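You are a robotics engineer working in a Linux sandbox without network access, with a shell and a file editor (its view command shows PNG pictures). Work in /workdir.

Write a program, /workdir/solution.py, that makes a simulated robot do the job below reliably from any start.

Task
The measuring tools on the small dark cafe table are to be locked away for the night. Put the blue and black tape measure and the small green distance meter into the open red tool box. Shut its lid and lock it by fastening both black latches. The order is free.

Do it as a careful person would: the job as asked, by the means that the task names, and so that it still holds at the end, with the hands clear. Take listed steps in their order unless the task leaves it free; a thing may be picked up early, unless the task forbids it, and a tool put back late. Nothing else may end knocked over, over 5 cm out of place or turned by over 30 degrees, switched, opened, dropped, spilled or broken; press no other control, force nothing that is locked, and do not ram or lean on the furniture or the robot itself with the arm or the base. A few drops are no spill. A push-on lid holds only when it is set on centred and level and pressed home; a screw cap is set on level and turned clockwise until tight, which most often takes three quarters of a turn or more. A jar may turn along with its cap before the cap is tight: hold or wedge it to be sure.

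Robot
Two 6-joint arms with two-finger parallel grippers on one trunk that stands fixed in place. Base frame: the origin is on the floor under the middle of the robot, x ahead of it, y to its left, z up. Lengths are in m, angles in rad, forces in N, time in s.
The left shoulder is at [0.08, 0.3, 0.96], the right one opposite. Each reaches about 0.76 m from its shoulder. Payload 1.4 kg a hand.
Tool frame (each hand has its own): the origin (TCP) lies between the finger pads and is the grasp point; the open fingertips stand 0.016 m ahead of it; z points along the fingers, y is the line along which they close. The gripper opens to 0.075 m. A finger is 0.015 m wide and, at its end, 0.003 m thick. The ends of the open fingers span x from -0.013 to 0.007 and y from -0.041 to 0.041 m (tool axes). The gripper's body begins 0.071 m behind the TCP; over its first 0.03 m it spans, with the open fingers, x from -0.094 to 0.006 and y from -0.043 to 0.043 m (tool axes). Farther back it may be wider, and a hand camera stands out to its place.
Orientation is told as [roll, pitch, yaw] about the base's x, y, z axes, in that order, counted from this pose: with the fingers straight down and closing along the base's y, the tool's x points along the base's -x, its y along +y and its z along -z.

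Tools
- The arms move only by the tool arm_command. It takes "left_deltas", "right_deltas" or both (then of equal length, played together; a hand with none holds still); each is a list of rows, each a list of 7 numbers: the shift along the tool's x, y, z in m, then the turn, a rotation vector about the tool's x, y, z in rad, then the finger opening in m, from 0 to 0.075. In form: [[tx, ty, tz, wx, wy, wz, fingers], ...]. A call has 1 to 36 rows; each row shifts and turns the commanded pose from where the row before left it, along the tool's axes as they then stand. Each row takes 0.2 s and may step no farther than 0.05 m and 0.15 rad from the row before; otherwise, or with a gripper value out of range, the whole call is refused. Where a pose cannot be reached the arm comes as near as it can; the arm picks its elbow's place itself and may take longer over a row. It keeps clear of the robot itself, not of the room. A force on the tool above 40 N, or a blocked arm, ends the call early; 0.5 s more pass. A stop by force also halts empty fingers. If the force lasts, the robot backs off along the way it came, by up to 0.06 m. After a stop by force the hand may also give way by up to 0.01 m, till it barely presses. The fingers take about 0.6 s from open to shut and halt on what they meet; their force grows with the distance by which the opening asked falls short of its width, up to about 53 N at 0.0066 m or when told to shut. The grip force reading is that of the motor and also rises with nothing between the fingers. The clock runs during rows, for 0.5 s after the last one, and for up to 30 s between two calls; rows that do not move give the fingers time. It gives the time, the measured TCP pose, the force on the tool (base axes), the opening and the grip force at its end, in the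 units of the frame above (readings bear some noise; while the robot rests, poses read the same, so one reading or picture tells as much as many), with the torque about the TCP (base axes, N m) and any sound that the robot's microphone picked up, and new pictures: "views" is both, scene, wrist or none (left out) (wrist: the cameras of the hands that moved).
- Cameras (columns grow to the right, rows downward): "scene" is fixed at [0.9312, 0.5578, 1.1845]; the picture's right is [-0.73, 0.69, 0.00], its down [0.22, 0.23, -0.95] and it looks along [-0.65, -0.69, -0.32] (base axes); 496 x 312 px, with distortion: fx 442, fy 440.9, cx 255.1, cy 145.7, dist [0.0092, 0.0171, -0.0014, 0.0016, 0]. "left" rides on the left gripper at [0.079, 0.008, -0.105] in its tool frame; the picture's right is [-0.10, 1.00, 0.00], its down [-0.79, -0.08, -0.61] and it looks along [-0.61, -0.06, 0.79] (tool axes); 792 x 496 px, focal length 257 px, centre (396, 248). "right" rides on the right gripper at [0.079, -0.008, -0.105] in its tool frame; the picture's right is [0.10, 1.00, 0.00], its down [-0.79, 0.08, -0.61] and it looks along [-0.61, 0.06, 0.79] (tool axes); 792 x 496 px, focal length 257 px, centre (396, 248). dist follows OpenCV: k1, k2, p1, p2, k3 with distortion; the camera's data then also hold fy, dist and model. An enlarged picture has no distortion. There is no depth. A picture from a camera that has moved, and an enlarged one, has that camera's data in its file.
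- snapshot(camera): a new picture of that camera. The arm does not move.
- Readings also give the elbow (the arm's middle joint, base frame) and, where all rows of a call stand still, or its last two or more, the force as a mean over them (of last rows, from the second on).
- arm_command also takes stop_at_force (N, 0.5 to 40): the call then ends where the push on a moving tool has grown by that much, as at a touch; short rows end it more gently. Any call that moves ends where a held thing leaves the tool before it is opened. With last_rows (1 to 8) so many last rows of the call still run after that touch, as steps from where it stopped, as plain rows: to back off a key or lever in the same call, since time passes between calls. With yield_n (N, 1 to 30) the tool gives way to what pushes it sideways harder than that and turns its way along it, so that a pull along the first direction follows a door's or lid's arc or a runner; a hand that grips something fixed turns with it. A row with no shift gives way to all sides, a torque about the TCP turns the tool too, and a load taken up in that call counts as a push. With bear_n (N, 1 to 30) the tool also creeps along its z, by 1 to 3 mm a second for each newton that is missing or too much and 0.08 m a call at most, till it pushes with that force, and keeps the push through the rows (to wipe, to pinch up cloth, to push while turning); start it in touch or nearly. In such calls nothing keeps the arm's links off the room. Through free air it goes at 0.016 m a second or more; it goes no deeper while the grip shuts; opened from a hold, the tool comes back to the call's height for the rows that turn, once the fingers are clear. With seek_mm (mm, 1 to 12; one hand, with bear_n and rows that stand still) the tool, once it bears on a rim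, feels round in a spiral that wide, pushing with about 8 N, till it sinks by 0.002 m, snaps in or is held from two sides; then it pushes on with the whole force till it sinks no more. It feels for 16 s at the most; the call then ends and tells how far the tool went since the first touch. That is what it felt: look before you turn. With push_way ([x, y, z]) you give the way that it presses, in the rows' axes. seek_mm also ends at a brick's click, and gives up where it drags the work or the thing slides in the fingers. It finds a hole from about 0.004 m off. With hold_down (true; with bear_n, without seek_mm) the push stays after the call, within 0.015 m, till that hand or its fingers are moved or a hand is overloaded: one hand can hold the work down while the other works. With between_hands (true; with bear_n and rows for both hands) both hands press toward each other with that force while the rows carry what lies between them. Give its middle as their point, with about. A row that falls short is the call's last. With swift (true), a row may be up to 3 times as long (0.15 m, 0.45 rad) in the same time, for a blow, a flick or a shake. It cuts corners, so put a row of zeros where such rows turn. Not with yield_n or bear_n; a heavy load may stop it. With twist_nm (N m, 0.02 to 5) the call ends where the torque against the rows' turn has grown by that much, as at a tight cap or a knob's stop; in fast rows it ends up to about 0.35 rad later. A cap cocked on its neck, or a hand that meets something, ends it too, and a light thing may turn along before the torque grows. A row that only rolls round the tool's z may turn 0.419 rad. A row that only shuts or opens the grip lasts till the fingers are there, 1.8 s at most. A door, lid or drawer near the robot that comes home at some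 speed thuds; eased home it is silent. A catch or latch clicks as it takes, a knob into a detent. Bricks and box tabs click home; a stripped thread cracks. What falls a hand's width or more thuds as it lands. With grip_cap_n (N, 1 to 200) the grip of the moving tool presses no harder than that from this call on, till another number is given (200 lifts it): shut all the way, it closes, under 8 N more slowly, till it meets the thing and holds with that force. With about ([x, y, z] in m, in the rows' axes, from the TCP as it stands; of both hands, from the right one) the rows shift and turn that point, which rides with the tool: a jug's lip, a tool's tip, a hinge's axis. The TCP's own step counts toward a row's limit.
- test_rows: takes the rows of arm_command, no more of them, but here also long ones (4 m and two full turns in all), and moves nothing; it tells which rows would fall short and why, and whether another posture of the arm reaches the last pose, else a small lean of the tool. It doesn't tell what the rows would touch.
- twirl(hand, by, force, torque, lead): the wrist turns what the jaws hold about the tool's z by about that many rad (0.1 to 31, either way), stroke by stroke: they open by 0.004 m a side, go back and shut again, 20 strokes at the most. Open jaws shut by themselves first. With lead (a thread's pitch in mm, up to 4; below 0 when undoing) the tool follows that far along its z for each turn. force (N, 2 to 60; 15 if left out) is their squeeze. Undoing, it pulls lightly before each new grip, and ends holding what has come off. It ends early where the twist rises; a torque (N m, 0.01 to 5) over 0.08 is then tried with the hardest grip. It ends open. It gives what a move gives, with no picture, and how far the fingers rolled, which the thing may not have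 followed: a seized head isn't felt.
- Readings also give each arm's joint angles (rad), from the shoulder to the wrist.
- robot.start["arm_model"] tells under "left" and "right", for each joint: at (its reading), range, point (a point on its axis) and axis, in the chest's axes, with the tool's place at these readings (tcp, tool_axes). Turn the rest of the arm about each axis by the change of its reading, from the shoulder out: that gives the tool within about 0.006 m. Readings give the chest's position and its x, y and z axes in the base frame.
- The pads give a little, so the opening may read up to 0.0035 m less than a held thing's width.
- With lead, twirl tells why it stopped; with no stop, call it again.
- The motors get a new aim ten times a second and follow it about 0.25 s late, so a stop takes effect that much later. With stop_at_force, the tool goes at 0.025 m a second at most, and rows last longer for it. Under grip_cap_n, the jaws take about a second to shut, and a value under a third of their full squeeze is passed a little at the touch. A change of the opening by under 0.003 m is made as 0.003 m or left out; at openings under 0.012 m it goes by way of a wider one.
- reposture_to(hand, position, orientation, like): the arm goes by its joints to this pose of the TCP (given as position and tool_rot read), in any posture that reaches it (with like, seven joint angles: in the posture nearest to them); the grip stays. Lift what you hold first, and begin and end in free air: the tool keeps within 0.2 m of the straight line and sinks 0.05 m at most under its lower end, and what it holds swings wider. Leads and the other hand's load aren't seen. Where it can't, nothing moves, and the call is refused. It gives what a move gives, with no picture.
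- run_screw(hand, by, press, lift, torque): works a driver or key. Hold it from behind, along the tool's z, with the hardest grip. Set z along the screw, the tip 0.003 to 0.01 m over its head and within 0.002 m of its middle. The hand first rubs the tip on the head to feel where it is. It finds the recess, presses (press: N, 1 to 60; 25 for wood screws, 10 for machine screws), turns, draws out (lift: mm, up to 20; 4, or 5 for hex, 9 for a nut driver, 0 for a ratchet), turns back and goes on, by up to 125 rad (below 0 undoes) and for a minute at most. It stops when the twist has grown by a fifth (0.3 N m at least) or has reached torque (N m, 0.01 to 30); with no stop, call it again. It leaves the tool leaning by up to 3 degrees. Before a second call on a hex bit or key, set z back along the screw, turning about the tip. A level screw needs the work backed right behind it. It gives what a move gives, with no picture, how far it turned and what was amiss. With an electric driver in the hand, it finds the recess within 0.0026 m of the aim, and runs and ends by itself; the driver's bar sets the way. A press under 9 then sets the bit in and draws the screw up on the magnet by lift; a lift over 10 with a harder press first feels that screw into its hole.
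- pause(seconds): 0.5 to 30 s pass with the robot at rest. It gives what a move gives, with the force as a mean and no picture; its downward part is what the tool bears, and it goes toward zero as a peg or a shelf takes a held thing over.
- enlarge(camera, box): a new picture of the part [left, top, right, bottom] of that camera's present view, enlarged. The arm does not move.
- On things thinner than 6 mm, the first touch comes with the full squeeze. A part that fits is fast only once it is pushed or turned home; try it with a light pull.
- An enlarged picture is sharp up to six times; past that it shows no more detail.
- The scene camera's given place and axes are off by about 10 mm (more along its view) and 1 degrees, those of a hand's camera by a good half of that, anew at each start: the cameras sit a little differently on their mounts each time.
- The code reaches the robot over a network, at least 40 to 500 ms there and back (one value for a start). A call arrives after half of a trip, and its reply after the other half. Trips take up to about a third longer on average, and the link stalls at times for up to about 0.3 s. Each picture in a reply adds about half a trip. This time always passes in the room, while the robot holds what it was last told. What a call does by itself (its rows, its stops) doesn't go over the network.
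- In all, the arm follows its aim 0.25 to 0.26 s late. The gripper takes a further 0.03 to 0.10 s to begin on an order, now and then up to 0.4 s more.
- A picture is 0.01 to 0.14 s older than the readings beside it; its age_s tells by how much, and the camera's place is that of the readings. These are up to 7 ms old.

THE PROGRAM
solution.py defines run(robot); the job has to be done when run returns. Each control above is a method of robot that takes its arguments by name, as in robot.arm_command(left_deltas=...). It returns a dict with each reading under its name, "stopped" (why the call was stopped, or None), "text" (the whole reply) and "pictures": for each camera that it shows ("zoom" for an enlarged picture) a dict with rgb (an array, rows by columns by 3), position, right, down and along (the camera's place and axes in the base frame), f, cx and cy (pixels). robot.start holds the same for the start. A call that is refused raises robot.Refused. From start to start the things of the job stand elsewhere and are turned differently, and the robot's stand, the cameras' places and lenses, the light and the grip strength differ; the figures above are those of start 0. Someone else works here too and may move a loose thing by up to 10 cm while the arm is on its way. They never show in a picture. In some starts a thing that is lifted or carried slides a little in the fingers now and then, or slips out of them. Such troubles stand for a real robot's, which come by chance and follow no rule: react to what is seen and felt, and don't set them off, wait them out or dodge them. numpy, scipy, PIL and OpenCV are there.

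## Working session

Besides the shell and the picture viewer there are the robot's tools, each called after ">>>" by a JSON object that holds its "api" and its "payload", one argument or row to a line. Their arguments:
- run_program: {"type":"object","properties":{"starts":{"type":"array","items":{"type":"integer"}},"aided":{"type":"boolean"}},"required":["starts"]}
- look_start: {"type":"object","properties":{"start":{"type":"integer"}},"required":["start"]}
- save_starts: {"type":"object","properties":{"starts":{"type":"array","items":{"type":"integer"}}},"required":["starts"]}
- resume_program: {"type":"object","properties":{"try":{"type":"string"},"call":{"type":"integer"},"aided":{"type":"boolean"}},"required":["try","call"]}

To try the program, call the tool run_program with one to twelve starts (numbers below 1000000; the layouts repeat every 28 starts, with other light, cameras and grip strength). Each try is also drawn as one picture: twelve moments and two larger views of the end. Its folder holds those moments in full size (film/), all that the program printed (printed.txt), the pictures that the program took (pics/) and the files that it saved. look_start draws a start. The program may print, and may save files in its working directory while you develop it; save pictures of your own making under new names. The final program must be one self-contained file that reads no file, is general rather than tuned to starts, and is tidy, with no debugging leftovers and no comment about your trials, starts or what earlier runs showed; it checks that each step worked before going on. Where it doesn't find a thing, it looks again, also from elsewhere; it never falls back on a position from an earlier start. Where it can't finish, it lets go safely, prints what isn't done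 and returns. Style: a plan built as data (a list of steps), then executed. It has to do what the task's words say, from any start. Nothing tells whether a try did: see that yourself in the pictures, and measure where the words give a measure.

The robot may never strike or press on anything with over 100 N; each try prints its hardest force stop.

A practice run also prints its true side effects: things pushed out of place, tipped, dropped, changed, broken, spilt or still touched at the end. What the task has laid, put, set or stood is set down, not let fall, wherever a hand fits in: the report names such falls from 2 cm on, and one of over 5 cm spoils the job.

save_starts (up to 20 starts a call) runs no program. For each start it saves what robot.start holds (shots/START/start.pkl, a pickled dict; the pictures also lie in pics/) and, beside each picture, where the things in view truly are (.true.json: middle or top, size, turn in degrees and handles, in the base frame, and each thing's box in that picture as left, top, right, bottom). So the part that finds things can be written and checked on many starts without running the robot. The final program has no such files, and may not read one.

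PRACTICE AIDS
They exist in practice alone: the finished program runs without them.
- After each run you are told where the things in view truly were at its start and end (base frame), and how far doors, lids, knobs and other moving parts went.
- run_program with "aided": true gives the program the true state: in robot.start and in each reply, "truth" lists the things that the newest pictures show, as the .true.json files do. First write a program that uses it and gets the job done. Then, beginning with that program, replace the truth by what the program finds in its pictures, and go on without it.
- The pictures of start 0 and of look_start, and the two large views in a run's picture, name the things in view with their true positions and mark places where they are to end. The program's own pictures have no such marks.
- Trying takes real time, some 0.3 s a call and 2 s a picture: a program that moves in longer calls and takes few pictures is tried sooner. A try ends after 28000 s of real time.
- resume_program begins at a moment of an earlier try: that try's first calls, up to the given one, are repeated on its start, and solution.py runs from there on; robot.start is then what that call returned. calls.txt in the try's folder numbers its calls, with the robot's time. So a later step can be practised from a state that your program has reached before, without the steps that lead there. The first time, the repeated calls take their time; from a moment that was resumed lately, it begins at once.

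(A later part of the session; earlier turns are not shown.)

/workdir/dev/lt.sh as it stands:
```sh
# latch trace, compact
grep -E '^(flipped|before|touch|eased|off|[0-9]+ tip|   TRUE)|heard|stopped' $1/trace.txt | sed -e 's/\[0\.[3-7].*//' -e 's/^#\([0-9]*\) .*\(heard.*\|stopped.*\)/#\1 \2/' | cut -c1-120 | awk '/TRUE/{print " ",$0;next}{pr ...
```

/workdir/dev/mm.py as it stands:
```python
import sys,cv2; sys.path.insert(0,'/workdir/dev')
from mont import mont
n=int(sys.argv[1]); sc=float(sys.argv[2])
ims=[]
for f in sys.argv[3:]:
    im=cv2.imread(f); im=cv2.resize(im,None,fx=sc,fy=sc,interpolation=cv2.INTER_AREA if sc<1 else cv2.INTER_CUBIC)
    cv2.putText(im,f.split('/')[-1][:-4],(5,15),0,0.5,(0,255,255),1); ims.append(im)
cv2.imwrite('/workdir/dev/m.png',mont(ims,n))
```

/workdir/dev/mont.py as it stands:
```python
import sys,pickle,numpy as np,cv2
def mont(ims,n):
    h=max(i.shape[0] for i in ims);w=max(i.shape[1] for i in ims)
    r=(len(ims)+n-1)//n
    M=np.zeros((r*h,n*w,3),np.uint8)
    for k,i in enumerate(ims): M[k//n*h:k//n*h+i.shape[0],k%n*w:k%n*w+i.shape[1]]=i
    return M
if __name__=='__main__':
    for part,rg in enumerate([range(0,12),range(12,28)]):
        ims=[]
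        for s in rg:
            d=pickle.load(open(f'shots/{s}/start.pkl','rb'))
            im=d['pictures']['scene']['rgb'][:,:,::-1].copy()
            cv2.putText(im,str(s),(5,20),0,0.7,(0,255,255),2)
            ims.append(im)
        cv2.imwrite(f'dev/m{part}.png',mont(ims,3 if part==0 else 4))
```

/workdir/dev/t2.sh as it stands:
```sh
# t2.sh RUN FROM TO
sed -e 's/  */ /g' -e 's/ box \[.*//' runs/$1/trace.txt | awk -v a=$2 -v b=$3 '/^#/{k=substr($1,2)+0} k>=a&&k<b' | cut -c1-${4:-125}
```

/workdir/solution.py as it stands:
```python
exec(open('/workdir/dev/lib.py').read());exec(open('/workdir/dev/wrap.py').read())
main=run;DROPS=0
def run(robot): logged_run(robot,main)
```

```bash
cd /workdir; python3 dev/sm.py 026; tail -qn1 runs/026*/trace.txt; for s in 152 163; do echo == $s; grep -n -B6 -A6 "slipped" runs/026_start$s/trace.txt | sed -e 's/  */ /g' -e 's/ box \[.*//' | cut -c1-150; done; cat runs/026_start152/printed.txt
```

```text
026_start140 calls 115 cpu 33 rss 252 lllrrr tr0.53r tr0.50r sh0.97 tr0.54r pa0.44 | latch 24.3/21.6 -4.4/0.1 1.8/0.1 17.3/14.3 2.3/0.1 2.1/0.1 | maxe 11.0
026_start142 calls 170 cpu 60 rss 278 lllrrr tr0.69l> st0.10 tr0.36r tr0.39r sh1.22 tr0.84l> st0.09 tr0.42r pa0.31 | latch 23.1/20.7 -1.7/0.1 2.3/0.1 17.3/12.9 -0.4/0.1 2.7/0.1 | maxe 18.0
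     #11 discover d left True [ 0.92 4183.43] at [264. -32. 14.] up2 err [-1. -0. 0.] 0
     #11 discover t left True [ 0.87 1530.56] at [178. -30. 33.] up2 err [-0. -0. 0.] -4
     #45 confirm d right True [ 0.94 3897.02] at [287. 29. 12.] up2 err [-7. 7. -2.] -0
     #45 confirm d right True [ 0.94 3891.48] at [287. 29. 12.] up2 err [-7. 7. -2.] -0
     #45 confirm t right True [ 0.74 360.27] at [187. -30. 33.] up2 err [-7. 7. -0.] 1
     #47 confirm d right True [ 0.94 3907.4 ] at [287. 29. 12.] up2 err [-7. 7. -2.] -0
     #47 confirm d right True [ 0.94 3907.37] at [287. 29. 12.] up2 err [-7. 8. -2.] -0
     #47 confirm t right True [ 0.83 194. ] at [189. -32. 33.] up2 err [-7. 9. -0.] -1
026_start143 calls 111 cpu 37 rss 250 lllrrr tr0.40r tr0.46r sh1.46 tr1.04r pa0.42 | latch -1.1/0.1 -2.2/0.0 1.6/0.0 0.6/0.1 -4.0/0.0 1.6/0.0 | maxe 15.0
026_start146 calls 115 cpu 40 rss 255 Lllrrr tr0.37l sh0.93 tr0.67r tr0.73r pa0.63 | latch -2.3/0.1 -2.3/0.0 1.7/0.0 1.6/0.1 3.7/0.0 1.6/0.0 | maxe 11.0
     #69 confirm t right True [ 0.95 1726.52] at [ 67. -20. 39.] up2 err [-2. 4. 0.] -7
026_start147 calls 116 cpu 31 rss 252 lllrrr tr0.33l sh0.83 tr0.58l pa0.50 | latch -3.3/0.1 -3.4/0.0 2.6/0.0 20.6/17.3 2.6/0.1 2.1/0.1 | maxe 19.0
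     #27 MOVED laser distance meter [-12. 16. 0.] -2
026_start148 calls 112 cpu 38 rss 251 lllrrr tr0.31l sh1.31 tr1.08l pa0.33 | latch -3.2/0.1 -3.0/0.0 1.9/0.0 4.3/0.1 3.9/0.0 1.4/0.0 | maxe 16.0
026_start152 calls 157 cpu 45 rss 270 llllllrrr tr0.33l sh1.06 tr0.55l> tr0.55l> st0.09 tr0.29l sh0.84 tr0.52l pa0.40 | latch 16.9/15.1 -1.4/0.1 1.9/0.1 20.2/16.8 3.6/0.1 1.8/0.0 | maxe 8.0
     #19 MOVED laser distance meter [139. 11. -28.] -41
     #20 t44 l n33 F[0.2 0.1 0.6] o0.0099 stopped in row 14 (left hand): the held thing left the tool; the commanded pose is now the measured one stopped in row 14 (left hand)
     #20 PRINT put the distance meter into the box: the distance meter slipped out
     #22 discover d left True [ 0.93 4394.44] at [ 230. -203. 25.] up1 err [1. 1. 0.] 4
     #44 confirm t scene True [ 0.78 969.79] at [218. -43. 34.] up2 err [-1. 5. 1.] -8
     #77 confirm d left True [ 0.93 3308.65] at [-44. -44. 31.] up1 err [-1. -0. 0.] 18
     #97 MOVED laser distance meter [0. 0. 0.] -89
     #98 MOVED laser distance meter [0. 0. 0.] -13
     #114 MOVED laser distance meter [0. 0. 0.] -76
     #115 MOVED laser distance meter [0. 0. 0.] -19
026_start163 calls 144 cpu 41 rss 261 lllrrrrrr tr0.54r tr0.55r tr0.51r sh0.91 tr0.53r pa0.27 tr0.50r tr0.51r pa0.28 | latch 21.2/21.4 -2.2/0.1 1.7/0.1 21.4/19.1 -5.9/0.0 1.6/0.0 | maxe 33.0
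     #15 MOVED laser distance meter [-61. -9. 0.] -1
     #17 discover d right True [ 0.91 3571.23] at [253. -29. 14.] up2 err [-2. 0. 0.] -0
     #17 PRINT put the distance meter into the box: the distance meter is no longer where it was
     #59 MOVED tape measure [ 5. 17. -2.] -5
     #60 t108 r n6 F[-0.8 0.5 -0.5] o0.0 stopped in row 6 (right hand): the held thing left the tool; the commanded pose is now the measured one stopped in row 6 (right hand):
     #60 PRINT put the tape measure into the box: the tape measure slipped out
     #63 discover t right True [ 0.55 45.31] at [227. 68. 33.] up2 err [-1. 0. 0.] 2
     #83 MOVED tape measure [-5. 5. 4.] -5
     #84 MOVED tape measure [-7. 16. 59.] -2
     #85 MOVED tape measure [ 225. -182. 73.] 30
cpu 33 rss 252
cpu 60 rss 278
cpu 37 rss 250
cpu 40 rss 255
cpu 31 rss 252
cpu 38 rss 251
cpu 45 rss 270
cpu 41 rss 261
== 152
31- confirm d left True [ 0.93 3787.09] at [317. -96. 14.] up2 err [-1. 2. 0.] -1
32-#18 t37 l n1 p[33.71 17.73 75.56] F[-1.1 -0.6 2.1] o0.0494 <pack/take>
33- plan_sharing 1.06 [ 0.89 1.35 0.61 0.75 1.89 -1.55]
34-#19 t41 l n4 p[33.35 18.15 79.47] F[-0.3 -0.4 -3.5] o0.0494 <put/set_down> e[ 1 2 -2] 1
35-MOVED laser distance meter [139. 11. -28.] -41
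36-#20 t44 l n33 p[45.66 15.67 87.41] F[0.2 0.1 0.6] o0.0099 stopped in row 14 (left hand): the held thing left the tool; the commanded pose is now th
37:PRINT put the distance meter into the box: the distance meter slipped out
38-#21 look scene True [141. 1. 0.46]
39-#22 look left True [43. 1. 0.2]
40- discover d left True [ 0.93 4394.44] at [ 230. -203. 25.] up1 err [1. 1. 0.] 4
41- plan_transfer 0.55 distance meter left 0.13 pitch -0.30 left
42-#23 t49 l n1 p[45.68 15.69 87.43] F[0.3 0.5 0.3] o0.0745 <survey/look_from>
43-#24 t51 l n4 p[40.42 17.37 94.16] F[ 2.4 -1.6 0.3] o0.0745 <survey/look_from>
== 163
94- confirm t right True [ 0.89 641.55] at [218. 80. 34.] up2 err [-1. 0. 1.] 1
95-#58 t103 r n2 p[28.55 -1.3 77.96] F[ 0.8 0.9 -0.9] o0.061 <take/descend> e[ 0 -2 -1] 0
96-#59 t105 r n1 p[28.55 -1.37 78.06] F[ 0. 2.7 -0.3] o0.0322 <pack/take>
97- plan_packing 0.27 [ 0.57 0.8 1.61 0.67 1.93 -1.86]
98-MOVED tape measure [ 5. 17. -2.] -5
99-#60 t108 r n6 p[27.77 0.86 83.41] F[-0.8 0.5 -0.5] o0.0 stopped in row 6 (right hand): the held thing left the tool; the commanded pose is now the 
100:PRINT put the tape measure into the box: the tape measure slipped out
101-#61 t109 r n2 p[27.75 0.77 85.27] F[ 1. 0.1 -2.5] o0.0 <recover> e[ 0 -1 -1] 0
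102-#62 look scene True [213. 0.91 0.07]
103-#63 look right True [34. 0.88 0.07]
104- discover t right True [ 0.55 45.31] at [227. 68. 33.] up2 err [-1. 0. 0.] 2
105- plan_transfer 0.50 tape measure right 0.22 pitch 0.45 None
106-#64 t113 r n2 p[27.85 0.78 86.27] F[ 0. -0.4 -2.1] o0.0 <survey/look_from> e[1 0 0] 0
put the distance meter into the box: the distance meter slipped out
Both tools are in the box, its lid is shut and both latches are fastened.
```

```bash
cd /workdir; sh dev/t2.sh 026_start147 18 32 150; echo; sh dev/t2.sh 026_start163 80 92 150
```

```text
#18 t40 l n1 p[34.28 19.46 75.2 ] F[-0.8 1.9 2.3] o0.0499 <pack/take>
 plan_sharing 0.83 [ 0.69 1.19 0.99 0.6 1.87 -1.96]
#19 t43 l n4 p[34.12 20.07 79.08] F[ 2.3 -0.8 -3.4] o0.0499 <put/set_down> e[ 3 2 -1] 1
#20 t51 l n32 p[54.37 -0.71 93.04] F[ 1.5 -0.4 0.6] o0.0495 <put/set_down>
#21 look left False 0
#22 look scene True [202. 0.9 0.13]
 confirm t scene True [ 0.66 492.75] at [212. 88. 32.] up2 err [-3. -1. -1.] -6
#23 t53 l n4 p[55.66 -0.72 89.25] F[-0.6 1.1 0.5] o0.0495 <put/set_down> e[ 1 -3 6] 1
#24 t54 l n5 p[56. -0.07 82.19] F[-0.4 -0.5 0.5] o0.0495 <put/set_down> e[-1 2 -4] 1
#25 t56 l n6 p[58.23 -1.05 78.18] F[-6. 6.4 3.7] o0.0497 <put/set_down> e[ 6 -2 16] 2
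#26 t57 l n4 p[58.21 -1.14 78.1 ] F[-2.9 3.7 5. ] o0.0497 <put/set_down> e[ 5 -3 14] 2
#27 t59 l n1 p[58.26 -1.11 78.25] F[0.6 1.1 0. ] o0.0635 <put/set_down>
MOVED laser distance meter [-12. 16. 0.] -2
#28 t60 l n6 p[56.34 2.09 81.46] F[ 3.6 -3.4 -1. ] o0.0635 <put/set_down> e[ -7 4 -19] 2
#29 t62 l n4 p[56.64 1.69 87.97] F[ 1.2 -0.3 -2. ] o0.0635 <put/set_down> e[-3 0 -3] 1
#30 t63 l n3 p[57.05 1.3 92.83] F[ 4.6 -3.6 0.6] o0.0635 <put/set_down> e[ 2 -2 5] 1
#31 look left True [58. 1. 19.89]
 confirm d left True [ 0.89 4244.92] at [-23. -43. 20.] up2 err [-1. -1. 0.] 0
 plan_transfer 0.58 tape measure left 0.12 pitch 0.15 None

#80 look right False 0
 confirm t right True [ 0.8 509.74] at [227. 68. 33.] up2 err [-1. 0. 0.] 1
#81 t141 r n3 p[28.29 1.3 77.81] F[-1.5 -3.8 0.8] o0.061 <take/descend> e[-1 -1 1] 0
#82 look right True [32. 0.88 0.09]
 confirm t right True [ 0.82 521.23] at [227. 67. 33.] up2 err [0. 1. 0.] -1
#83 t143 r n1 p[28.34 1.37 77.78] F[-0.8 -4.4 1.5] o0.0317 <pack/take>
 plan_packing 0.28 [ 0.57 0.79 1.64 0.65 1.97 -1.86]
MOVED tape measure [-5. 5. 4.] -5
#84 t146 r n5 p[28.14 1.7 81.63] F[ 0.8 1.3 -4. ] o0.0317 <put/set_down> e[ -3 -1 -10] 1
MOVED tape measure [-7. 16. 59.] -2
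#85 t147 r n5 p[27.26 3.25 87.54] F[ 0.8 2.7 -3.4] o0.0317 <put/set_down> e[2 0 0] 0
MOVED tape measure [ 225. -182. 73.] 30
#86 t152 r n18 p[ 48.95 -14.02 95.67] F[1.4 2.5 0.4] o0.0317 <put/set_down>
#87 look right True [63. 0.94 3.51]
MOVED tape measure [ 13. -11. -45.] 1
#88 t154 r n4 p[ 50.09 -15.16 91.14] F[ 1.2 1.9 -1.3] o0.0317 <put/set_down> e[ 0 -1 -1] 1
MOVED tape measure [-11. 4. -57.] 0
#89 t156 r n5 p[ 49.61 -15.14 85.53] F[-2. -1.4 -2.3] o0.0317 <put/set_down> e[-1 0 3] 1
MOVED tape measure [ 0. 6. -28.] -1
#90 t158 r n7 p[ 50.12 -15.17 82.47] F[-4.6 0.3 9.3] o0.0317 <put/set_down> e[15 -3 33] 5
#91 t159 r n5 p[ 49.99 -14.96 82.41] F[ 0.3 1.1 11. ] o0.0317 <put/set_down> e[14 -1 32] 5
```

```bash
cd /workdir; python3 dev/build.py /workdir/solution.py; cp solution.py dev/final_v2.py; wc -l solution.py; head -30 solution.py; rm -rf runs/016* runs/017* runs/018* runs/019*
```

```text
2112 lines
once: ['run', 'numpy']
attrs never read: set()
unused in paint_balls {'canvas'}
unused in wish {'q'}
unused in wish {'q'}
no docstring: ['cost']
2111 solution.py
"""Lock the tape measure and the distance meter into the red tool box."""
import math
from collections import namedtuple
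from contextlib import ExitStack, contextmanager, suppress
from functools import partial

import cv2
import numpy as np
from scipy import ndimage
from scipy.optimize import least_squares
from scipy.spatial import ConvexHull
from scipy.spatial.transform import Rotation

# ---------------------------------------------------------------- geometry

X, Y, Z = np.eye(3)
FINGERS_DOWN = np.diag([-1.0, 1.0, -1.0])
DICE = np.random.default_rng(0)


def turn(vector):
    """Rotation matrices of one or many rotation vectors."""
    return Rotation.from_rotvec(vector).as_matrix()


def turn_of(matrix):
    """Rotation vectors of one or many rotation matrices."""
    return Rotation.from_matrix(matrix).as_rotvec()
```

>>> {"api": "run_program", "payload": {
  "starts": [2001,2002,2003,2004,2005,2006,2007,2008,2009,2010]
}}

```text
start 2001: the program ran to its end; ended at 295 s after 135 calls; force stops 0; side effects: none; picture: runs/027_start2001/film.png
truly, at the start (base frame, m): tape measure middle [0.391, 0.036, 0.768], turned -4.0 degrees; laser distance meter middle [0.353, 0.128, 0.749], turned -52.0 degrees; red tool box lid middle [0.615, -0.162, 1.009], turned to 78.0 degrees (shut 0.0, open 100.0); red tool box first latch middle [0.477, 0.077, 0.863], turned to 80.0 degrees (shut 0.0, open 80.0); red tool box second latch middle [0.375, -0.024, 0.863], turned to 80.0 degrees (shut 0.0, open 80.0); measure key middle [0.341, 0.119, 0.768], slid to -0.0 (shut 0.0, open 0.004); work glove middle [0.614, 0.3, 0.764]; red tool box middle [0.53, -0.078, 0.81], turned -135.0 degrees; work glove middle [0.692, 0.379, 0.764]; open screw box middle [0.715, 0.164, 0.809], turned 135.0 degrees; chipboard offcut middle [0.732, 0.279, 0.743], turned 137.0 degrees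; masking tape roll middle [0.806, -0.396, 0.888], turned 135.0 degrees; masking tape roll middle [0.806, -0.396, 0.924], turned 135.0 degrees; open screw box middle [0.82, 0.242, 0.804], turned -130.0 degrees; black flask middle [0.507, -0.709, 1.015], turned 135.0 degrees; crumpled cloth middle [0.723, -0.595, 0.902], turned 165.0 degrees
truly, at the end (base frame, m): tape measure middle [0.529, -0.032, 0.774], turned 42.0 degrees; red tool box lid middle [0.53, -0.077, 0.911], turned to -0.0 degrees (shut 0.0, open 100.0); red tool box first latch middle [0.49, 0.064, 0.885], turned to 0.0 degrees (shut 0.0, open 80.0); red tool box second latch middle [0.389, -0.038, 0.885], turned to 0.1 degrees (shut 0.0, open 80.0); black flask middle [0.507, -0.709, 1.015], turned 135.0 degrees
truly, parts that move: red tool box lid turns from 0 (shut) to 100 (open) degrees: 78 at the start, -0 to 78 on the way, -0 at the end; red tool box first latch turns from 0 (shut) to 80 (open) degrees: 80 at the start, -0 to 80 on the way, 0 at the end; red tool box second latch turns from 0 (shut) to 80 (open) degrees: 80 at the start, 0.1 to 80 on the way, 0.1 at the end; measure key slides from 0 (shut) to 4 (open) mm: -0 at the start, -0 to -0 on the way, -0 at the end
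put the distance meter into the box: the distance meter is no longer where it was
Both tools are in the box, its lid is shut and both latches are fastened.

start 2002: the program ran to its end; ended at 239 s after 112 calls; force stops 0; side effects: none; picture: runs/027_start2002/film.png
truly, at the start (base frame, m): tape measure middle [0.248, 0.096, 0.768], turned 165.0 degrees; laser distance meter middle [0.369, 0.143, 0.749], turned 141.0 degrees; red tool box lid middle [0.615, -0.162, 1.009], turned to 78.0 degrees (shut 0.0, open 100.0); red tool box first latch middle [0.477, 0.077, 0.863], turned to 80.0 degrees (shut 0.0, open 80.0); red tool box second latch middle [0.375, -0.024, 0.863], turned to 80.0 degrees (shut 0.0, open 80.0); measure key middle [0.379, 0.155, 0.768], slid to -0.0 (shut 0.0, open 0.004); work glove middle [0.614, 0.3, 0.764]; red tool box middle [0.53, -0.078, 0.81], turned -135.0 degrees; work glove middle [0.692, 0.379, 0.764]; open screw box middle [0.715, 0.164, 0.809], turned 135.0 degrees; chipboard offcut middle [0.732, 0.279, 0.743], turned 137.0 degrees; masking tape roll middle [0.806, -0.396, 0.888], turned 135.0 degrees; masking tape roll middle [0.806, -0.396, 0.924], turned 135.0 degrees; open screw box middle [0.82, 0.242, 0.804], turned -130.0 degrees; black flask middle [0.507, -0.709, 1.015], turned 135.0 degrees; crumpled cloth middle [0.723, -0.595, 0.902], turned 165.0 degrees
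truly, at the end (base frame, m): tape measure middle [0.58, -0.037, 0.774], turned -40.0 degrees; laser distance meter middle [0.516, -0.115, 0.755], turned 167.0 degrees; red tool box lid middle [0.53, -0.077, 0.911], turned to -0.0 degrees (shut 0.0, open 100.0); red tool box first latch middle [0.49, 0.064, 0.885], turned to 0.0 degrees (shut 0.0, open 80.0); red tool box second latch middle [0.389, -0.038, 0.885], turned to 0.0 degrees (shut 0.0, open 80.0); black flask middle [0.507, -0.709, 1.015], turned 135.0 degrees
truly, parts that move: red tool box lid turns from 0 (shut) to 100 (open) degrees: 78 at the start, -0 to 78 on the way, -0 at the end; red tool box first latch turns from 0 (shut) to 80 (open) degrees: 80 at the start, 0 to 80 on the way, 0 at the end; red tool box second latch turns from 0 (shut) to 80 (open) degrees: 80 at the start, -0 to 80 on the way, 0 at the end; measure key slides from 0 (shut) to 4 (open) mm: -0 at the start, -0 to -0 on the way, -0 at the end
Both tools are in the box, its lid is shut and both latches are fastened.

start 2003: the program ran to its end; ended at 303 s after 136 calls; force stops 0; side effects: none; picture: runs/027_start2003/film.png
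truly, at the start (base frame, m): tape measure middle [0.253, 0.11, 0.768], turned 16.0 degrees; laser distance meter middle [0.402, 0.12, 0.749], turned -110.0 degrees; red tool box lid middle [0.615, -0.162, 1.009], turned to 78.0 degrees (shut 0.0, open 100.0); red tool box first latch middle [0.477, 0.077, 0.863], turned to 80.0 degrees (shut 0.0, open 80.0); red tool box second latch middle [0.375, -0.024, 0.863], turned to 80.0 degrees (shut 0.0, open 80.0); measure key middle [0.388, 0.125, 0.768], slid to -0.0 (shut 0.0, open 0.004); work glove middle [0.614, 0.3, 0.764]; red tool box middle [0.53, -0.078, 0.81], turned -135.0 degrees; work glove middle [0.692, 0.379, 0.764]; open screw box middle [0.715, 0.164, 0.809], turned 135.0 degrees; chipboard offcut middle [0.732, 0.279, 0.743], turned 137.0 degrees; open screw box middle [0.82, 0.242, 0.804], turned -130.0 degrees; black flask middle [0.507, -0.709, 1.015], turned 135.0 degrees; crumpled cloth middle [0.723, -0.595, 0.902], turned 165.0 degrees
truly, at the end (base frame, m): tape measure middle [0.548, -0.036, 0.774], turned -139.0 degrees; laser distance meter middle [0.529, -0.129, 0.755], turned 45.0 degrees; red tool box lid middle [0.53, -0.077, 0.911], turned to -0.0 degrees (shut 0.0, open 100.0); red tool box first latch middle [0.49, 0.064, 0.885], turned to 0.0 degrees (shut 0.0, open 80.0); red tool box second latch middle [0.389, -0.038, 0.885], turned to 0.0 degrees (shut 0.0, open 80.0); black flask middle [0.507, -0.709, 1.015], turned 135.0 degrees; measure key middle [0.539, -0.14, 0.774], slid to -0.0 (shut 0.0, open 0.004)
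truly, parts that move: red tool box lid turns from 0 (shut) to 100 (open) degrees: 78 at the start, -0 to 78 on the way, -0 at the end; red tool box first latch turns from 0 (shut) to 80 (open) degrees: 80 at the start, -0 to 80 on the way, 0 at the end; red tool box second latch turns from 0 (shut) to 80 (open) degrees: 80 at the start, -0 to 80 on the way, 0 at the end; measure key slides from 0 (shut) to 4 (open) mm: -0 at the start, -0 to -0 on the way, -0 at the end
Both tools are in the box, its lid is shut and both latches are fastened.

start 2004: the program ran to its end; ended at 269 s after 111 calls; force stops 0; side effects: none; picture: runs/027_start2004/film.png
truly, at the start (base frame, m): tape measure middle [0.258, 0.129, 0.768], turned 129.0 degrees; laser distance meter middle [0.405, 0.118, 0.749], turned 113.0 degrees; red tool box lid middle [0.615, -0.162, 1.009], turned to 78.0 degrees (shut 0.0, open 100.0); red tool box first latch middle [0.477, 0.077, 0.863], turned to 80.0 degrees (shut 0.0, open 80.0); red tool box second latch middle [0.375, -0.024, 0.863], turned to 80.0 degrees (shut 0.0, open 80.0); measure key middle [0.419, 0.124, 0.768], slid to -0.0 (shut 0.0, open 0.004); work glove middle [0.614, 0.3, 0.764]; red tool box middle [0.53, -0.078, 0.81], turned -135.0 degrees; work glove middle [0.692, 0.379, 0.764]; open screw box middle [0.715, 0.164, 0.809], turned 135.0 degrees; chipboard offcut middle [0.732, 0.279, 0.743], turned 137.0 degrees; masking tape roll middle [0.806, -0.396, 0.924], turned 135.0 degrees; open screw box middle [0.82, 0.242, 0.804], turned -130.0 degrees; black flask middle [0.507, -0.709, 1.015], turned 135.0 degrees; crumpled cloth middle [0.723, -0.595, 0.902], turned 165.0 degrees
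truly, at the end (base frame, m): tape measure middle [0.53, 0.007, 0.774], turned 98.0 degrees; red tool box lid middle [0.53, -0.077, 0.911], turned to -0.0 degrees (shut 0.0, open 100.0); red tool box first latch middle [0.49, 0.064, 0.885], turned to 0.0 degrees (shut 0.0, open 80.0); red tool box second latch middle [0.389, -0.038, 0.885], turned to 0.1 degrees (shut 0.0, open 80.0); black flask middle [0.507, -0.709, 1.015], turned 135.0 degrees
truly, parts that move: red tool box lid turns from 0 (shut) to 100 (open) degrees: 78 at the start, -0 to 78 on the way, -0 at the end; red tool box first latch turns from 0 (shut) to 80 (open) degrees: 80 at the start, 0 to 80 on the way, 0 at the end; red tool box second latch turns from 0 (shut) to 80 (open) degrees: 80 at the start, 0.1 to 80 on the way, 0.1 at the end; measure key slides from 0 (shut) to 4 (open) mm: -0 at the start, -0 to -0 on the way, -0 at the end
Both tools are in the box, its lid is shut and both latches are fastened.

start 2005: the program ran to its end; ended at 266 s after 116 calls; force stops 0; side effects: none; picture: runs/027_start2005/film.png
truly, at the start (base frame, m): tape measure middle [0.35, 0.07, 0.768], turned -108.0 degrees; laser distance meter middle [0.355, 0.204, 0.749], turned 125.0 degrees; red tool box lid middle [0.615, -0.162, 1.009], turned to 78.0 degrees (shut 0.0, open 100.0); red tool box first latch middle [0.477, 0.077, 0.863], turned to 80.0 degrees (shut 0.0, open 80.0); red tool box second latch middle [0.375, -0.024, 0.863], turned to 80.0 degrees (shut 0.0, open 80.0); measure key middle [0.367, 0.212, 0.768], slid to -0.0 (shut 0.0, open 0.004); work glove middle [0.614, 0.3, 0.764]; red tool box middle [0.53, -0.078, 0.81], turned -135.0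 degrees; work glove middle [0.692, 0.379, 0.764]; open screw box middle [0.715, 0.164, 0.809], turned 135.0 degrees; chipboard offcut middle [0.732, 0.279, 0.743], turned 137.0 degrees; masking tape roll middle [0.806, -0.396, 0.888], turned 135.0 degrees; masking tape roll middle [0.806, -0.396, 0.924], turned 135.0 degrees; open screw box middle [0.82, 0.242, 0.804], turned -130.0 degrees; black flask middle [0.507, -0.709, 1.015], turned 135.0 degrees; crumpled cloth middle [0.723, -0.595, 0.902], turned 165.0 degrees
truly, at the end (base frame, m): tape measure middle [0.524, -0.026, 0.774], turned 40.0 degrees; laser distance meter middle [0.547, -0.122, 0.755], turned -46.0 degrees; red tool box lid middle [0.53, -0.077, 0.911], turned to -0.0 degrees (shut 0.0, open 100.0); red tool box first latch middle [0.49, 0.064, 0.885], turned to 0.0 degrees (shut 0.0, open 80.0); red tool box second latch middle [0.389, -0.038, 0.885], turned to 0.0 degrees (shut 0.0, open 80.0); black flask middle [0.507, -0.709, 1.015], turned 135.0 degrees
truly, parts that move: red tool box lid turns from 0 (shut) to 100 (open) degrees: 78 at the start, -0 to 78 on the way, -0 at the end; red tool box first latch turns from 0 (shut) to 80 (open) degrees: 80 at the start, -0 to 80 on the way, 0 at the end; red tool box second latch turns from 0 (shut) to 80 (open) degrees: 80 at the start, 0 to 80 on the way, 0 at the end; measure key slides from 0 (shut) to 4 (open) mm: -0 at the start, -0 to -0 on the way, -0 at the end
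Both tools are in the box, its lid is shut and both latches are fastened.

start 2006: the program ran to its end; ended at 284 s after 132 calls; force stops 0; side effects: none; picture: runs/027_start2006/film.png
truly, at the start (base frame, m): tape measure middle [0.398, -0.028, 0.768], turned -23.0 degrees; laser distance meter middle [0.414, 0.168, 0.749], turned 144.0 degrees; red tool box lid middle [0.65, -0.198, 1.009], turned to 78.0 degrees (shut 0.0, open 100.0); red tool box first latch middle [0.512, 0.042, 0.863], turned to 80.0 degrees (shut 0.0, open 80.0); red tool box second latch middle [0.411, -0.06, 0.863], turned to 80.0 degrees (shut 0.0, open 80.0); measure key middle [0.422, 0.18, 0.768], slid to -0.0 (shut 0.0, open 0.004); red tool box middle [0.566, -0.113, 0.81], turned -135.0 degrees; work glove middle [0.65, 0.265, 0.764]; work glove middle [0.728, 0.344, 0.764]; chipboard offcut middle [0.767, 0.244, 0.743], turned 137.0 degrees; open screw box middle [0.751, 0.128, 0.809], turned 135.0 degrees
truly, at the end (base frame, m): tape measure middle [0.565, -0.166, 0.774], turned -46.0 degrees; laser distance meter middle [0.623, -0.1, 0.755], turned 49.0 degrees; red tool box lid middle [0.566, -0.113, 0.911], turned to -0.0 degrees (shut 0.0, open 100.0); red tool box first latch middle [0.526, 0.029, 0.885], turned to 0.0 degrees (shut 0.0, open 80.0); red tool box second latch middle [0.424, -0.073, 0.885], turned to 0.0 degrees (shut 0.0, open 80.0)
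truly, parts that move: red tool box lid turns from 0 (shut) to 100 (open) degrees: 78 at the start, -0 to 78 on the way, -0 at the end; red tool box first latch turns from 0 (shut) to 80 (open) degrees: 80 at the start, -0 to 80 on the way, 0 at the end; red tool box second latch turns from 0 (shut) to 80 (open) degrees: 80 at the start, -0 to 80 on the way, 0 at the end; measure key slides from 0 (shut) to 4 (open) mm: -0 at the start, -0 to -0 on the way, -0 at the end
Both tools are in the box, its lid is shut and both latches are fastened.

start 2007: the program ran to its end; ended at 272 s after 113 calls; force stops 0; side effects: none; picture: runs/027_start2007/film.png
truly, at the start (base frame, m): tape measure middle [0.326, 0.18, 0.768], turned -125.0 degrees; laser distance meter middle [0.425, 0.151, 0.749], turned 107.0 degrees; red tool box lid middle [0.65, -0.127, 1.009], turned to 78.0 degrees (shut 0.0, open 100.0); red tool box first latch middle [0.512, 0.113, 0.863], turned to 80.0 degrees (shut 0.0, open 80.0); red tool box second latch middle [0.411, 0.011, 0.863], turned to 80.0 degrees (shut 0.0, open 80.0); measure key middle [0.439, 0.155, 0.768], slid to -0.0 (shut 0.0, open 0.004); work glove middle [0.65, 0.335, 0.764]; red tool box middle [0.566, -0.042, 0.81], turned -135.0 degrees; board screw middle [0.726, 0.217, 0.759], turned 41.0 degrees; work glove middle [0.728, 0.415, 0.764]; open screw box middle [0.751, 0.199, 0.809], turned 135.0 degrees; board screw middle [0.747, 0.195, 0.759], turned -6.0 degrees; chipboard offcut middle [0.767, 0.315, 0.743], turned 137.0 degrees; masking tape roll middle [0.841, -0.361, 0.888], turned 135.0 degrees; crumpled cloth middle [0.759, -0.559, 0.902], turned 165.0 degrees; masking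 tape roll middle [0.841, -0.361, 0.924], turned 135.0 degrees
truly, at the end (base frame, m): tape measure middle [0.576, 0.019, 0.774], turned 46.0 degrees; red tool box lid middle [0.565, -0.042, 0.911], turned to -0.0 degrees (shut 0.0, open 100.0); red tool box first latch middle [0.526, 0.099, 0.885], turned to 0.0 degrees (shut 0.0, open 80.0); red tool box second latch middle [0.424, -0.002, 0.885], turned to 0.0 degrees (shut 0.0, open 80.0); black flask middle [0.542, -0.674, 1.015], turned 135.0 degrees
truly, parts that move: red tool box lid turns from 0 (shut) to 100 (open) degrees: 78 at the start, -0 to 78 on the way, -0 at the end; red tool box first latch turns from 0 (shut) to 80 (open) degrees: 80 at the start, 0 to 80 on the way, 0 at the end; red tool box second latch turns from 0 (shut) to 80 (open) degrees: 80 at the start, 0 to 80 on the way, 0 at the end; measure key slides from 0 (shut) to 4 (open) mm: -0 at the start, -0 to -0 on the way, -0 at the end
Both tools are in the box, its lid is shut and both latches are fastened.

start 2008: the program ran to its end; ended at 285 s after 129 calls; force stops 0; side effects: none; picture: runs/027_start2008/film.png
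truly, at the start (base frame, m): tape measure middle [0.338, 0.062, 0.768], turned 16.0 degrees; laser distance meter middle [0.397, 0.17, 0.749], turned 105.0 degrees; red tool box lid middle [0.615, -0.162, 1.009], turned to 78.0 degrees (shut 0.0, open 100.0); red tool box first latch middle [0.477, 0.077, 0.863], turned to 80.0 degrees (shut 0.0, open 80.0); red tool box second latch middle [0.375, -0.024, 0.863], turned to 80.0 degrees (shut 0.0, open 80.0); measure key middle [0.412, 0.174, 0.768], slid to -0.0 (shut 0.0, open 0.004); work glove middle [0.614, 0.3, 0.764]; red tool box middle [0.53, -0.078, 0.81], turned -135.0 degrees; work glove middle [0.692, 0.379, 0.764]; open screw box middle [0.715, 0.164, 0.809], turned 135.0 degrees; chipboard offcut middle [0.732, 0.279, 0.743], turned 137.0 degrees; masking tape roll middle [0.806, -0.396, 0.888], turned 135.0 degrees; masking tape roll middle [0.806, -0.396, 0.924], turned 135.0 degrees; open screw box middle [0.82, 0.242, 0.804], turned -130.0 degrees; black flask middle [0.507, -0.709, 1.015], turned 135.0 degrees; crumpled cloth middle [0.723, -0.595, 0.902], turned 165.0 degrees
truly, at the end (base frame, m): tape measure middle [0.555, -0.014, 0.774], turned 40.0 degrees; red tool box lid middle [0.53, -0.077, 0.911], turned to -0.0 degrees (shut 0.0, open 100.0); red tool box first latch middle [0.49, 0.064, 0.885], turned to 0.0 degrees (shut 0.0, open 80.0); red tool box second latch middle [0.389, -0.038, 0.885], turned to 0.0 degrees (shut 0.0, open 80.0); black flask middle [0.507, -0.709, 1.015], turned 135.0 degrees
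truly, parts that move: red tool box lid turns from 0 (shut) to 100 (open) degrees: 78 at the start, -0 to 78 on the way, -0 at the end; red tool box first latch turns from 0 (shut) to 80 (open) degrees: 80 at the start, -0 to 80 on the way, 0 at the end; red tool box second latch turns from 0 (shut) to 80 (open) degrees: 80 at the start, 0 to 80 on the way, 0 at the end; measure key slides from 0 (shut) to 4 (open) mm: -0 at the start, -0 to -0 on the way, -0 at the end
put the distance meter into the box: the distance meter slipped out
Both tools are in the box, its lid is shut and both latches are fastened.

start 2009: the program ran to its end; ended at 251 s after 112 calls; force stops 0; side effects: none; picture: runs/027_start2009/film.png
truly, at the start (base frame, m): tape measure middle [0.352, 0.066, 0.768], turned -97.0 degrees; laser distance meter middle [0.323, 0.161, 0.749], turned -51.0 degrees; red tool box lid middle [0.615, -0.162, 1.009], turned to 78.0 degrees (shut 0.0, open 100.0); red tool box first latch middle [0.477, 0.077, 0.863], turned to 80.0 degrees (shut 0.0, open 80.0); red tool box second latch middle [0.375, -0.024, 0.863], turned to 80.0 degrees (shut 0.0, open 80.0); measure key middle [0.311, 0.151, 0.768], slid to -0.0 (shut 0.0, open 0.004); work glove middle [0.614, 0.3, 0.764]; red tool box middle [0.53, -0.078, 0.81], turned -135.0 degrees; work glove middle [0.692, 0.379, 0.764]; open screw box middle [0.715, 0.164, 0.809], turned 135.0 degrees; chipboard offcut middle [0.732, 0.279, 0.743], turned 137.0 degrees; masking tape roll middle [0.806, -0.396, 0.888], turned 135.0 degrees; masking tape roll middle [0.806, -0.396, 0.924], turned 135.0 degrees; open screw box middle [0.82, 0.242, 0.804], turned -130.0 degrees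; black flask middle [0.507, -0.709, 1.015], turned 135.0 degrees; crumpled cloth middle [0.723, -0.595, 0.902], turned 165.0 degrees
truly, at the end (base frame, m): tape measure middle [0.545, -0.032, 0.774], turned 46.0 degrees; laser distance meter middle [0.525, -0.138, 0.755], turned -10.0 degrees; red tool box lid middle [0.53, -0.077, 0.911], turned to -0.0 degrees (shut 0.0, open 100.0); red tool box first latch middle [0.49, 0.064, 0.885], turned to 0.0 degrees (shut 0.0, open 80.0); red tool box second latch middle [0.389, -0.038, 0.885], turned to 0.0 degrees (shut 0.0, open 80.0); black flask middle [0.507, -0.709, 1.015], turned 135.0 degrees
truly, parts that move: red tool box lid turns from 0 (shut) to 100 (open) degrees: 78 at the start, -0 to 78 on the way, -0 at the end; red tool box first latch turns from 0 (shut) to 80 (open) degrees: 80 at the start, -0 to 80 on the way, 0 at the end; red tool box second latch turns from 0 (shut) to 80 (open) degrees: 80 at the start, -0 to 80 on the way, 0 at the end; measure key slides from 0 (shut) to 4 (open) mm: -0 at the start, -0 to -0 on the way, -0 at the end
Both tools are in the box, its lid is shut and both latches are fastened.

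start 2010: the program ran to its end; ended at 364 s after 169 calls; force stops 0; side effects: none; picture: runs/027_start2010/film.png
truly, at the start (base frame, m): tape measure middle [0.253, 0.061, 0.768], turned -129.0 degrees; laser distance meter middle [0.46, 0.095, 0.749], turned -23.0 degrees; red tool box lid middle [0.65, -0.198, 1.009], turned to 78.0 degrees (shut 0.0, open 100.0); red tool box first latch middle [0.512, 0.042, 0.863], turned to 80.0 degrees (shut 0.0, open 80.0); red tool box second latch middle [0.411, -0.06, 0.863], turned to 80.0 degrees (shut 0.0, open 80.0); measure key middle [0.454, 0.081, 0.768], slid to -0.0 (shut 0.0, open 0.004); red tool box middle [0.566, -0.113, 0.81], turned -135.0 degrees; work glove middle [0.65, 0.265, 0.764]; work glove middle [0.728, 0.344, 0.764]; board screw middle [0.726, 0.146, 0.759], turned 41.0 degrees; chipboard offcut middle [0.767, 0.244, 0.743], turned 137.0 degrees; open screw box middle [0.751, 0.128, 0.809], turned 135.0 degrees
truly, at the end (base frame, m): tape measure middle [0.598, -0.09, 0.774], turned -52.0 degrees; laser distance meter middle [0.551, -0.149, 0.755], turned 46.0 degrees; red tool box lid middle [0.566, -0.113, 0.911], turned to -0.0 degrees (shut 0.0, open 100.0); red tool box first latch middle [0.526, 0.029, 0.885], turned to 0.0 degrees (shut 0.0, open 80.0); red tool box second latch middle [0.424, -0.073, 0.885], turned to 0.1 degrees (shut 0.0, open 80.0)
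truly, parts that move: red tool box lid turns from 0 (shut) to 100 (open) degrees: 78 at the start, -0 to 78 on the way, -0 at the end; red tool box first latch turns from 0 (shut) to 80 (open) degrees: 80 at the start, 0 to 80 on the way, 0 at the end; red tool box second latch turns from 0 (shut) to 80 (open) degrees: 80 at the start, 0.1 to 80 on the way, 0.1 at the end; measure key slides from 0 (shut) to 4 (open) mm: -0 at the start, -0 to -0 on the way, -0 at the end
put the distance meter into the box: the distance meter is no longer where it was
Both tools are in the box, its lid is shut and both latches are fastened.
```

```bash
cd /workdir; for s in 2001 2004 2007 2008; do echo $s; ls runs/027_start$s/pics | grep png | tr '\n' ' '; echo; done; sed -n 1,6p runs/027_start2001/calls.txt | cut -c1-200
```

```text
2001
000_left.png 000_right.png 000_scene.png 001_scene.png 003_left.png 006_left.png 009_left.png 015_left.png 017_scene.png 020_left.png 022_left.png 025_left.png 027_left.png 035_left.png 046_left.png 051_left.png 055_left.png 057_left.png 059_left.png 062_left.png 067_left.png 074_left.png 078_left.png 083_left.png 085_left.png 087_left.png 089_left.png 095_left.png 105_left.png 109_right.png 111_right.png 114_right.png 116_right.png 123_right.png 124_scene.png 134_left.png 137_left.png 143_left.png 147_left.png 149_left.png 151_left.png 157_left.png 161_left.png 
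2004
000_left.png 000_right.png 000_scene.png 001_scene.png 003_left.png 006_left.png 009_left.png 015_right.png 017_right.png 020_right.png 023_right.png 027_right.png 029_right.png 031_right.png 034_right.png 039_right.png 051_right.png 055_left.png 058_left.png 060_left.png 062_left.png 068_left.png 069_scene.png 080_left.png 087_right.png 093_right.png 094_scene.png 105_left.png 107_left.png 114_left.png 118_left.png 120_left.png 123_left.png 129_left.png 134_left.png 
2007
000_left.png 000_right.png 000_scene.png 001_scene.png 003_left.png 006_left.png 009_left.png 015_left.png 018_left.png 021_left.png 023_left.png 026_left.png 033_left.png 044_left.png 050_left.png 052_left.png 054_left.png 057_left.png 063_left.png 064_scene.png 075_left.png 080_right.png 083_right.png 085_right.png 088_right.png 094_right.png 095_scene.png 105_left.png 107_left.png 114_left.png 118_left.png 120_left.png 123_left.png 129_left.png 135_left.png 
2008
000_left.png 000_right.png 000_scene.png 001_scene.png 003_left.png 006_left.png 009_left.png 015_left.png 019_left.png 021_left.png 023_left.png 026_left.png 033_left.png 044_left.png 049_left.png 051_left.png 053_left.png 056_left.png 062_scene.png 063_left.png 067_left.png 069_left.png 072_left.png 075_left.png 077_left.png 079_left.png 081_left.png 087_left.png 097_left.png 101_right.png 103_right.png 106_right.png 108_right.png 115_right.png 116_scene.png 126_left.png 129_left.png 134_left.png 138_left.png 140_left.png 142_left.png 148_left.png 153_left.png 
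1 0.1 s snapshot
2 4.7 s arm_command
3 4.8 s snapshot
4 8.6 s arm_command
5 8.7 s snapshot
6 14.0 s arm_command
```

View /workdir/runs/027_start2008/film.png

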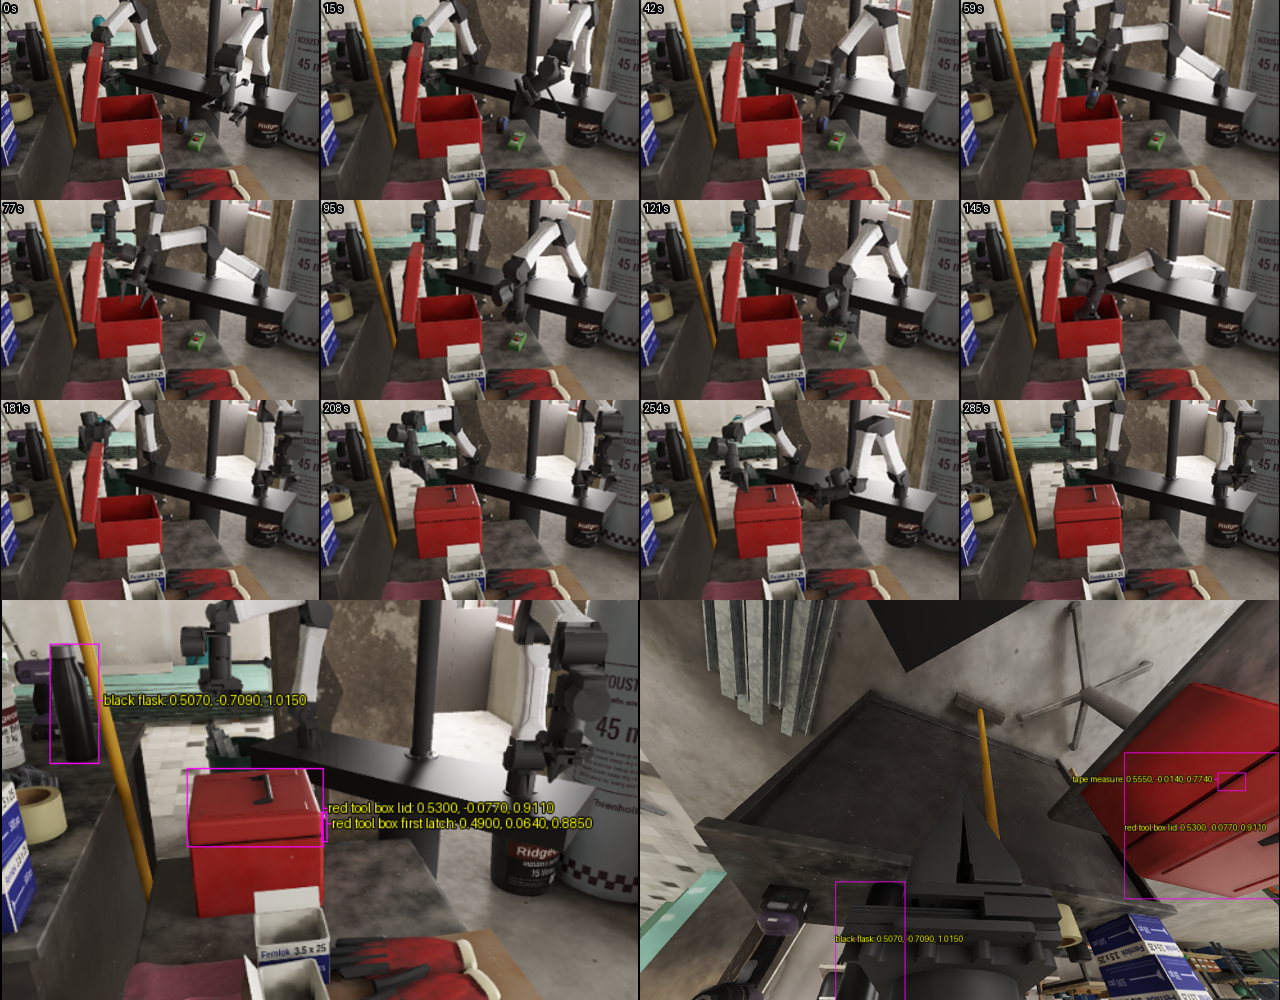

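```bash
cd /workdir; python3 dev/mm.py 2 0.75 runs/027_start2001/pics/105_left.png runs/027_start2004/pics/080_left.png runs/027_start2007/pics/075_left.png runs/027_start2008/pics/097_left.png
```

```text
(no output)
```

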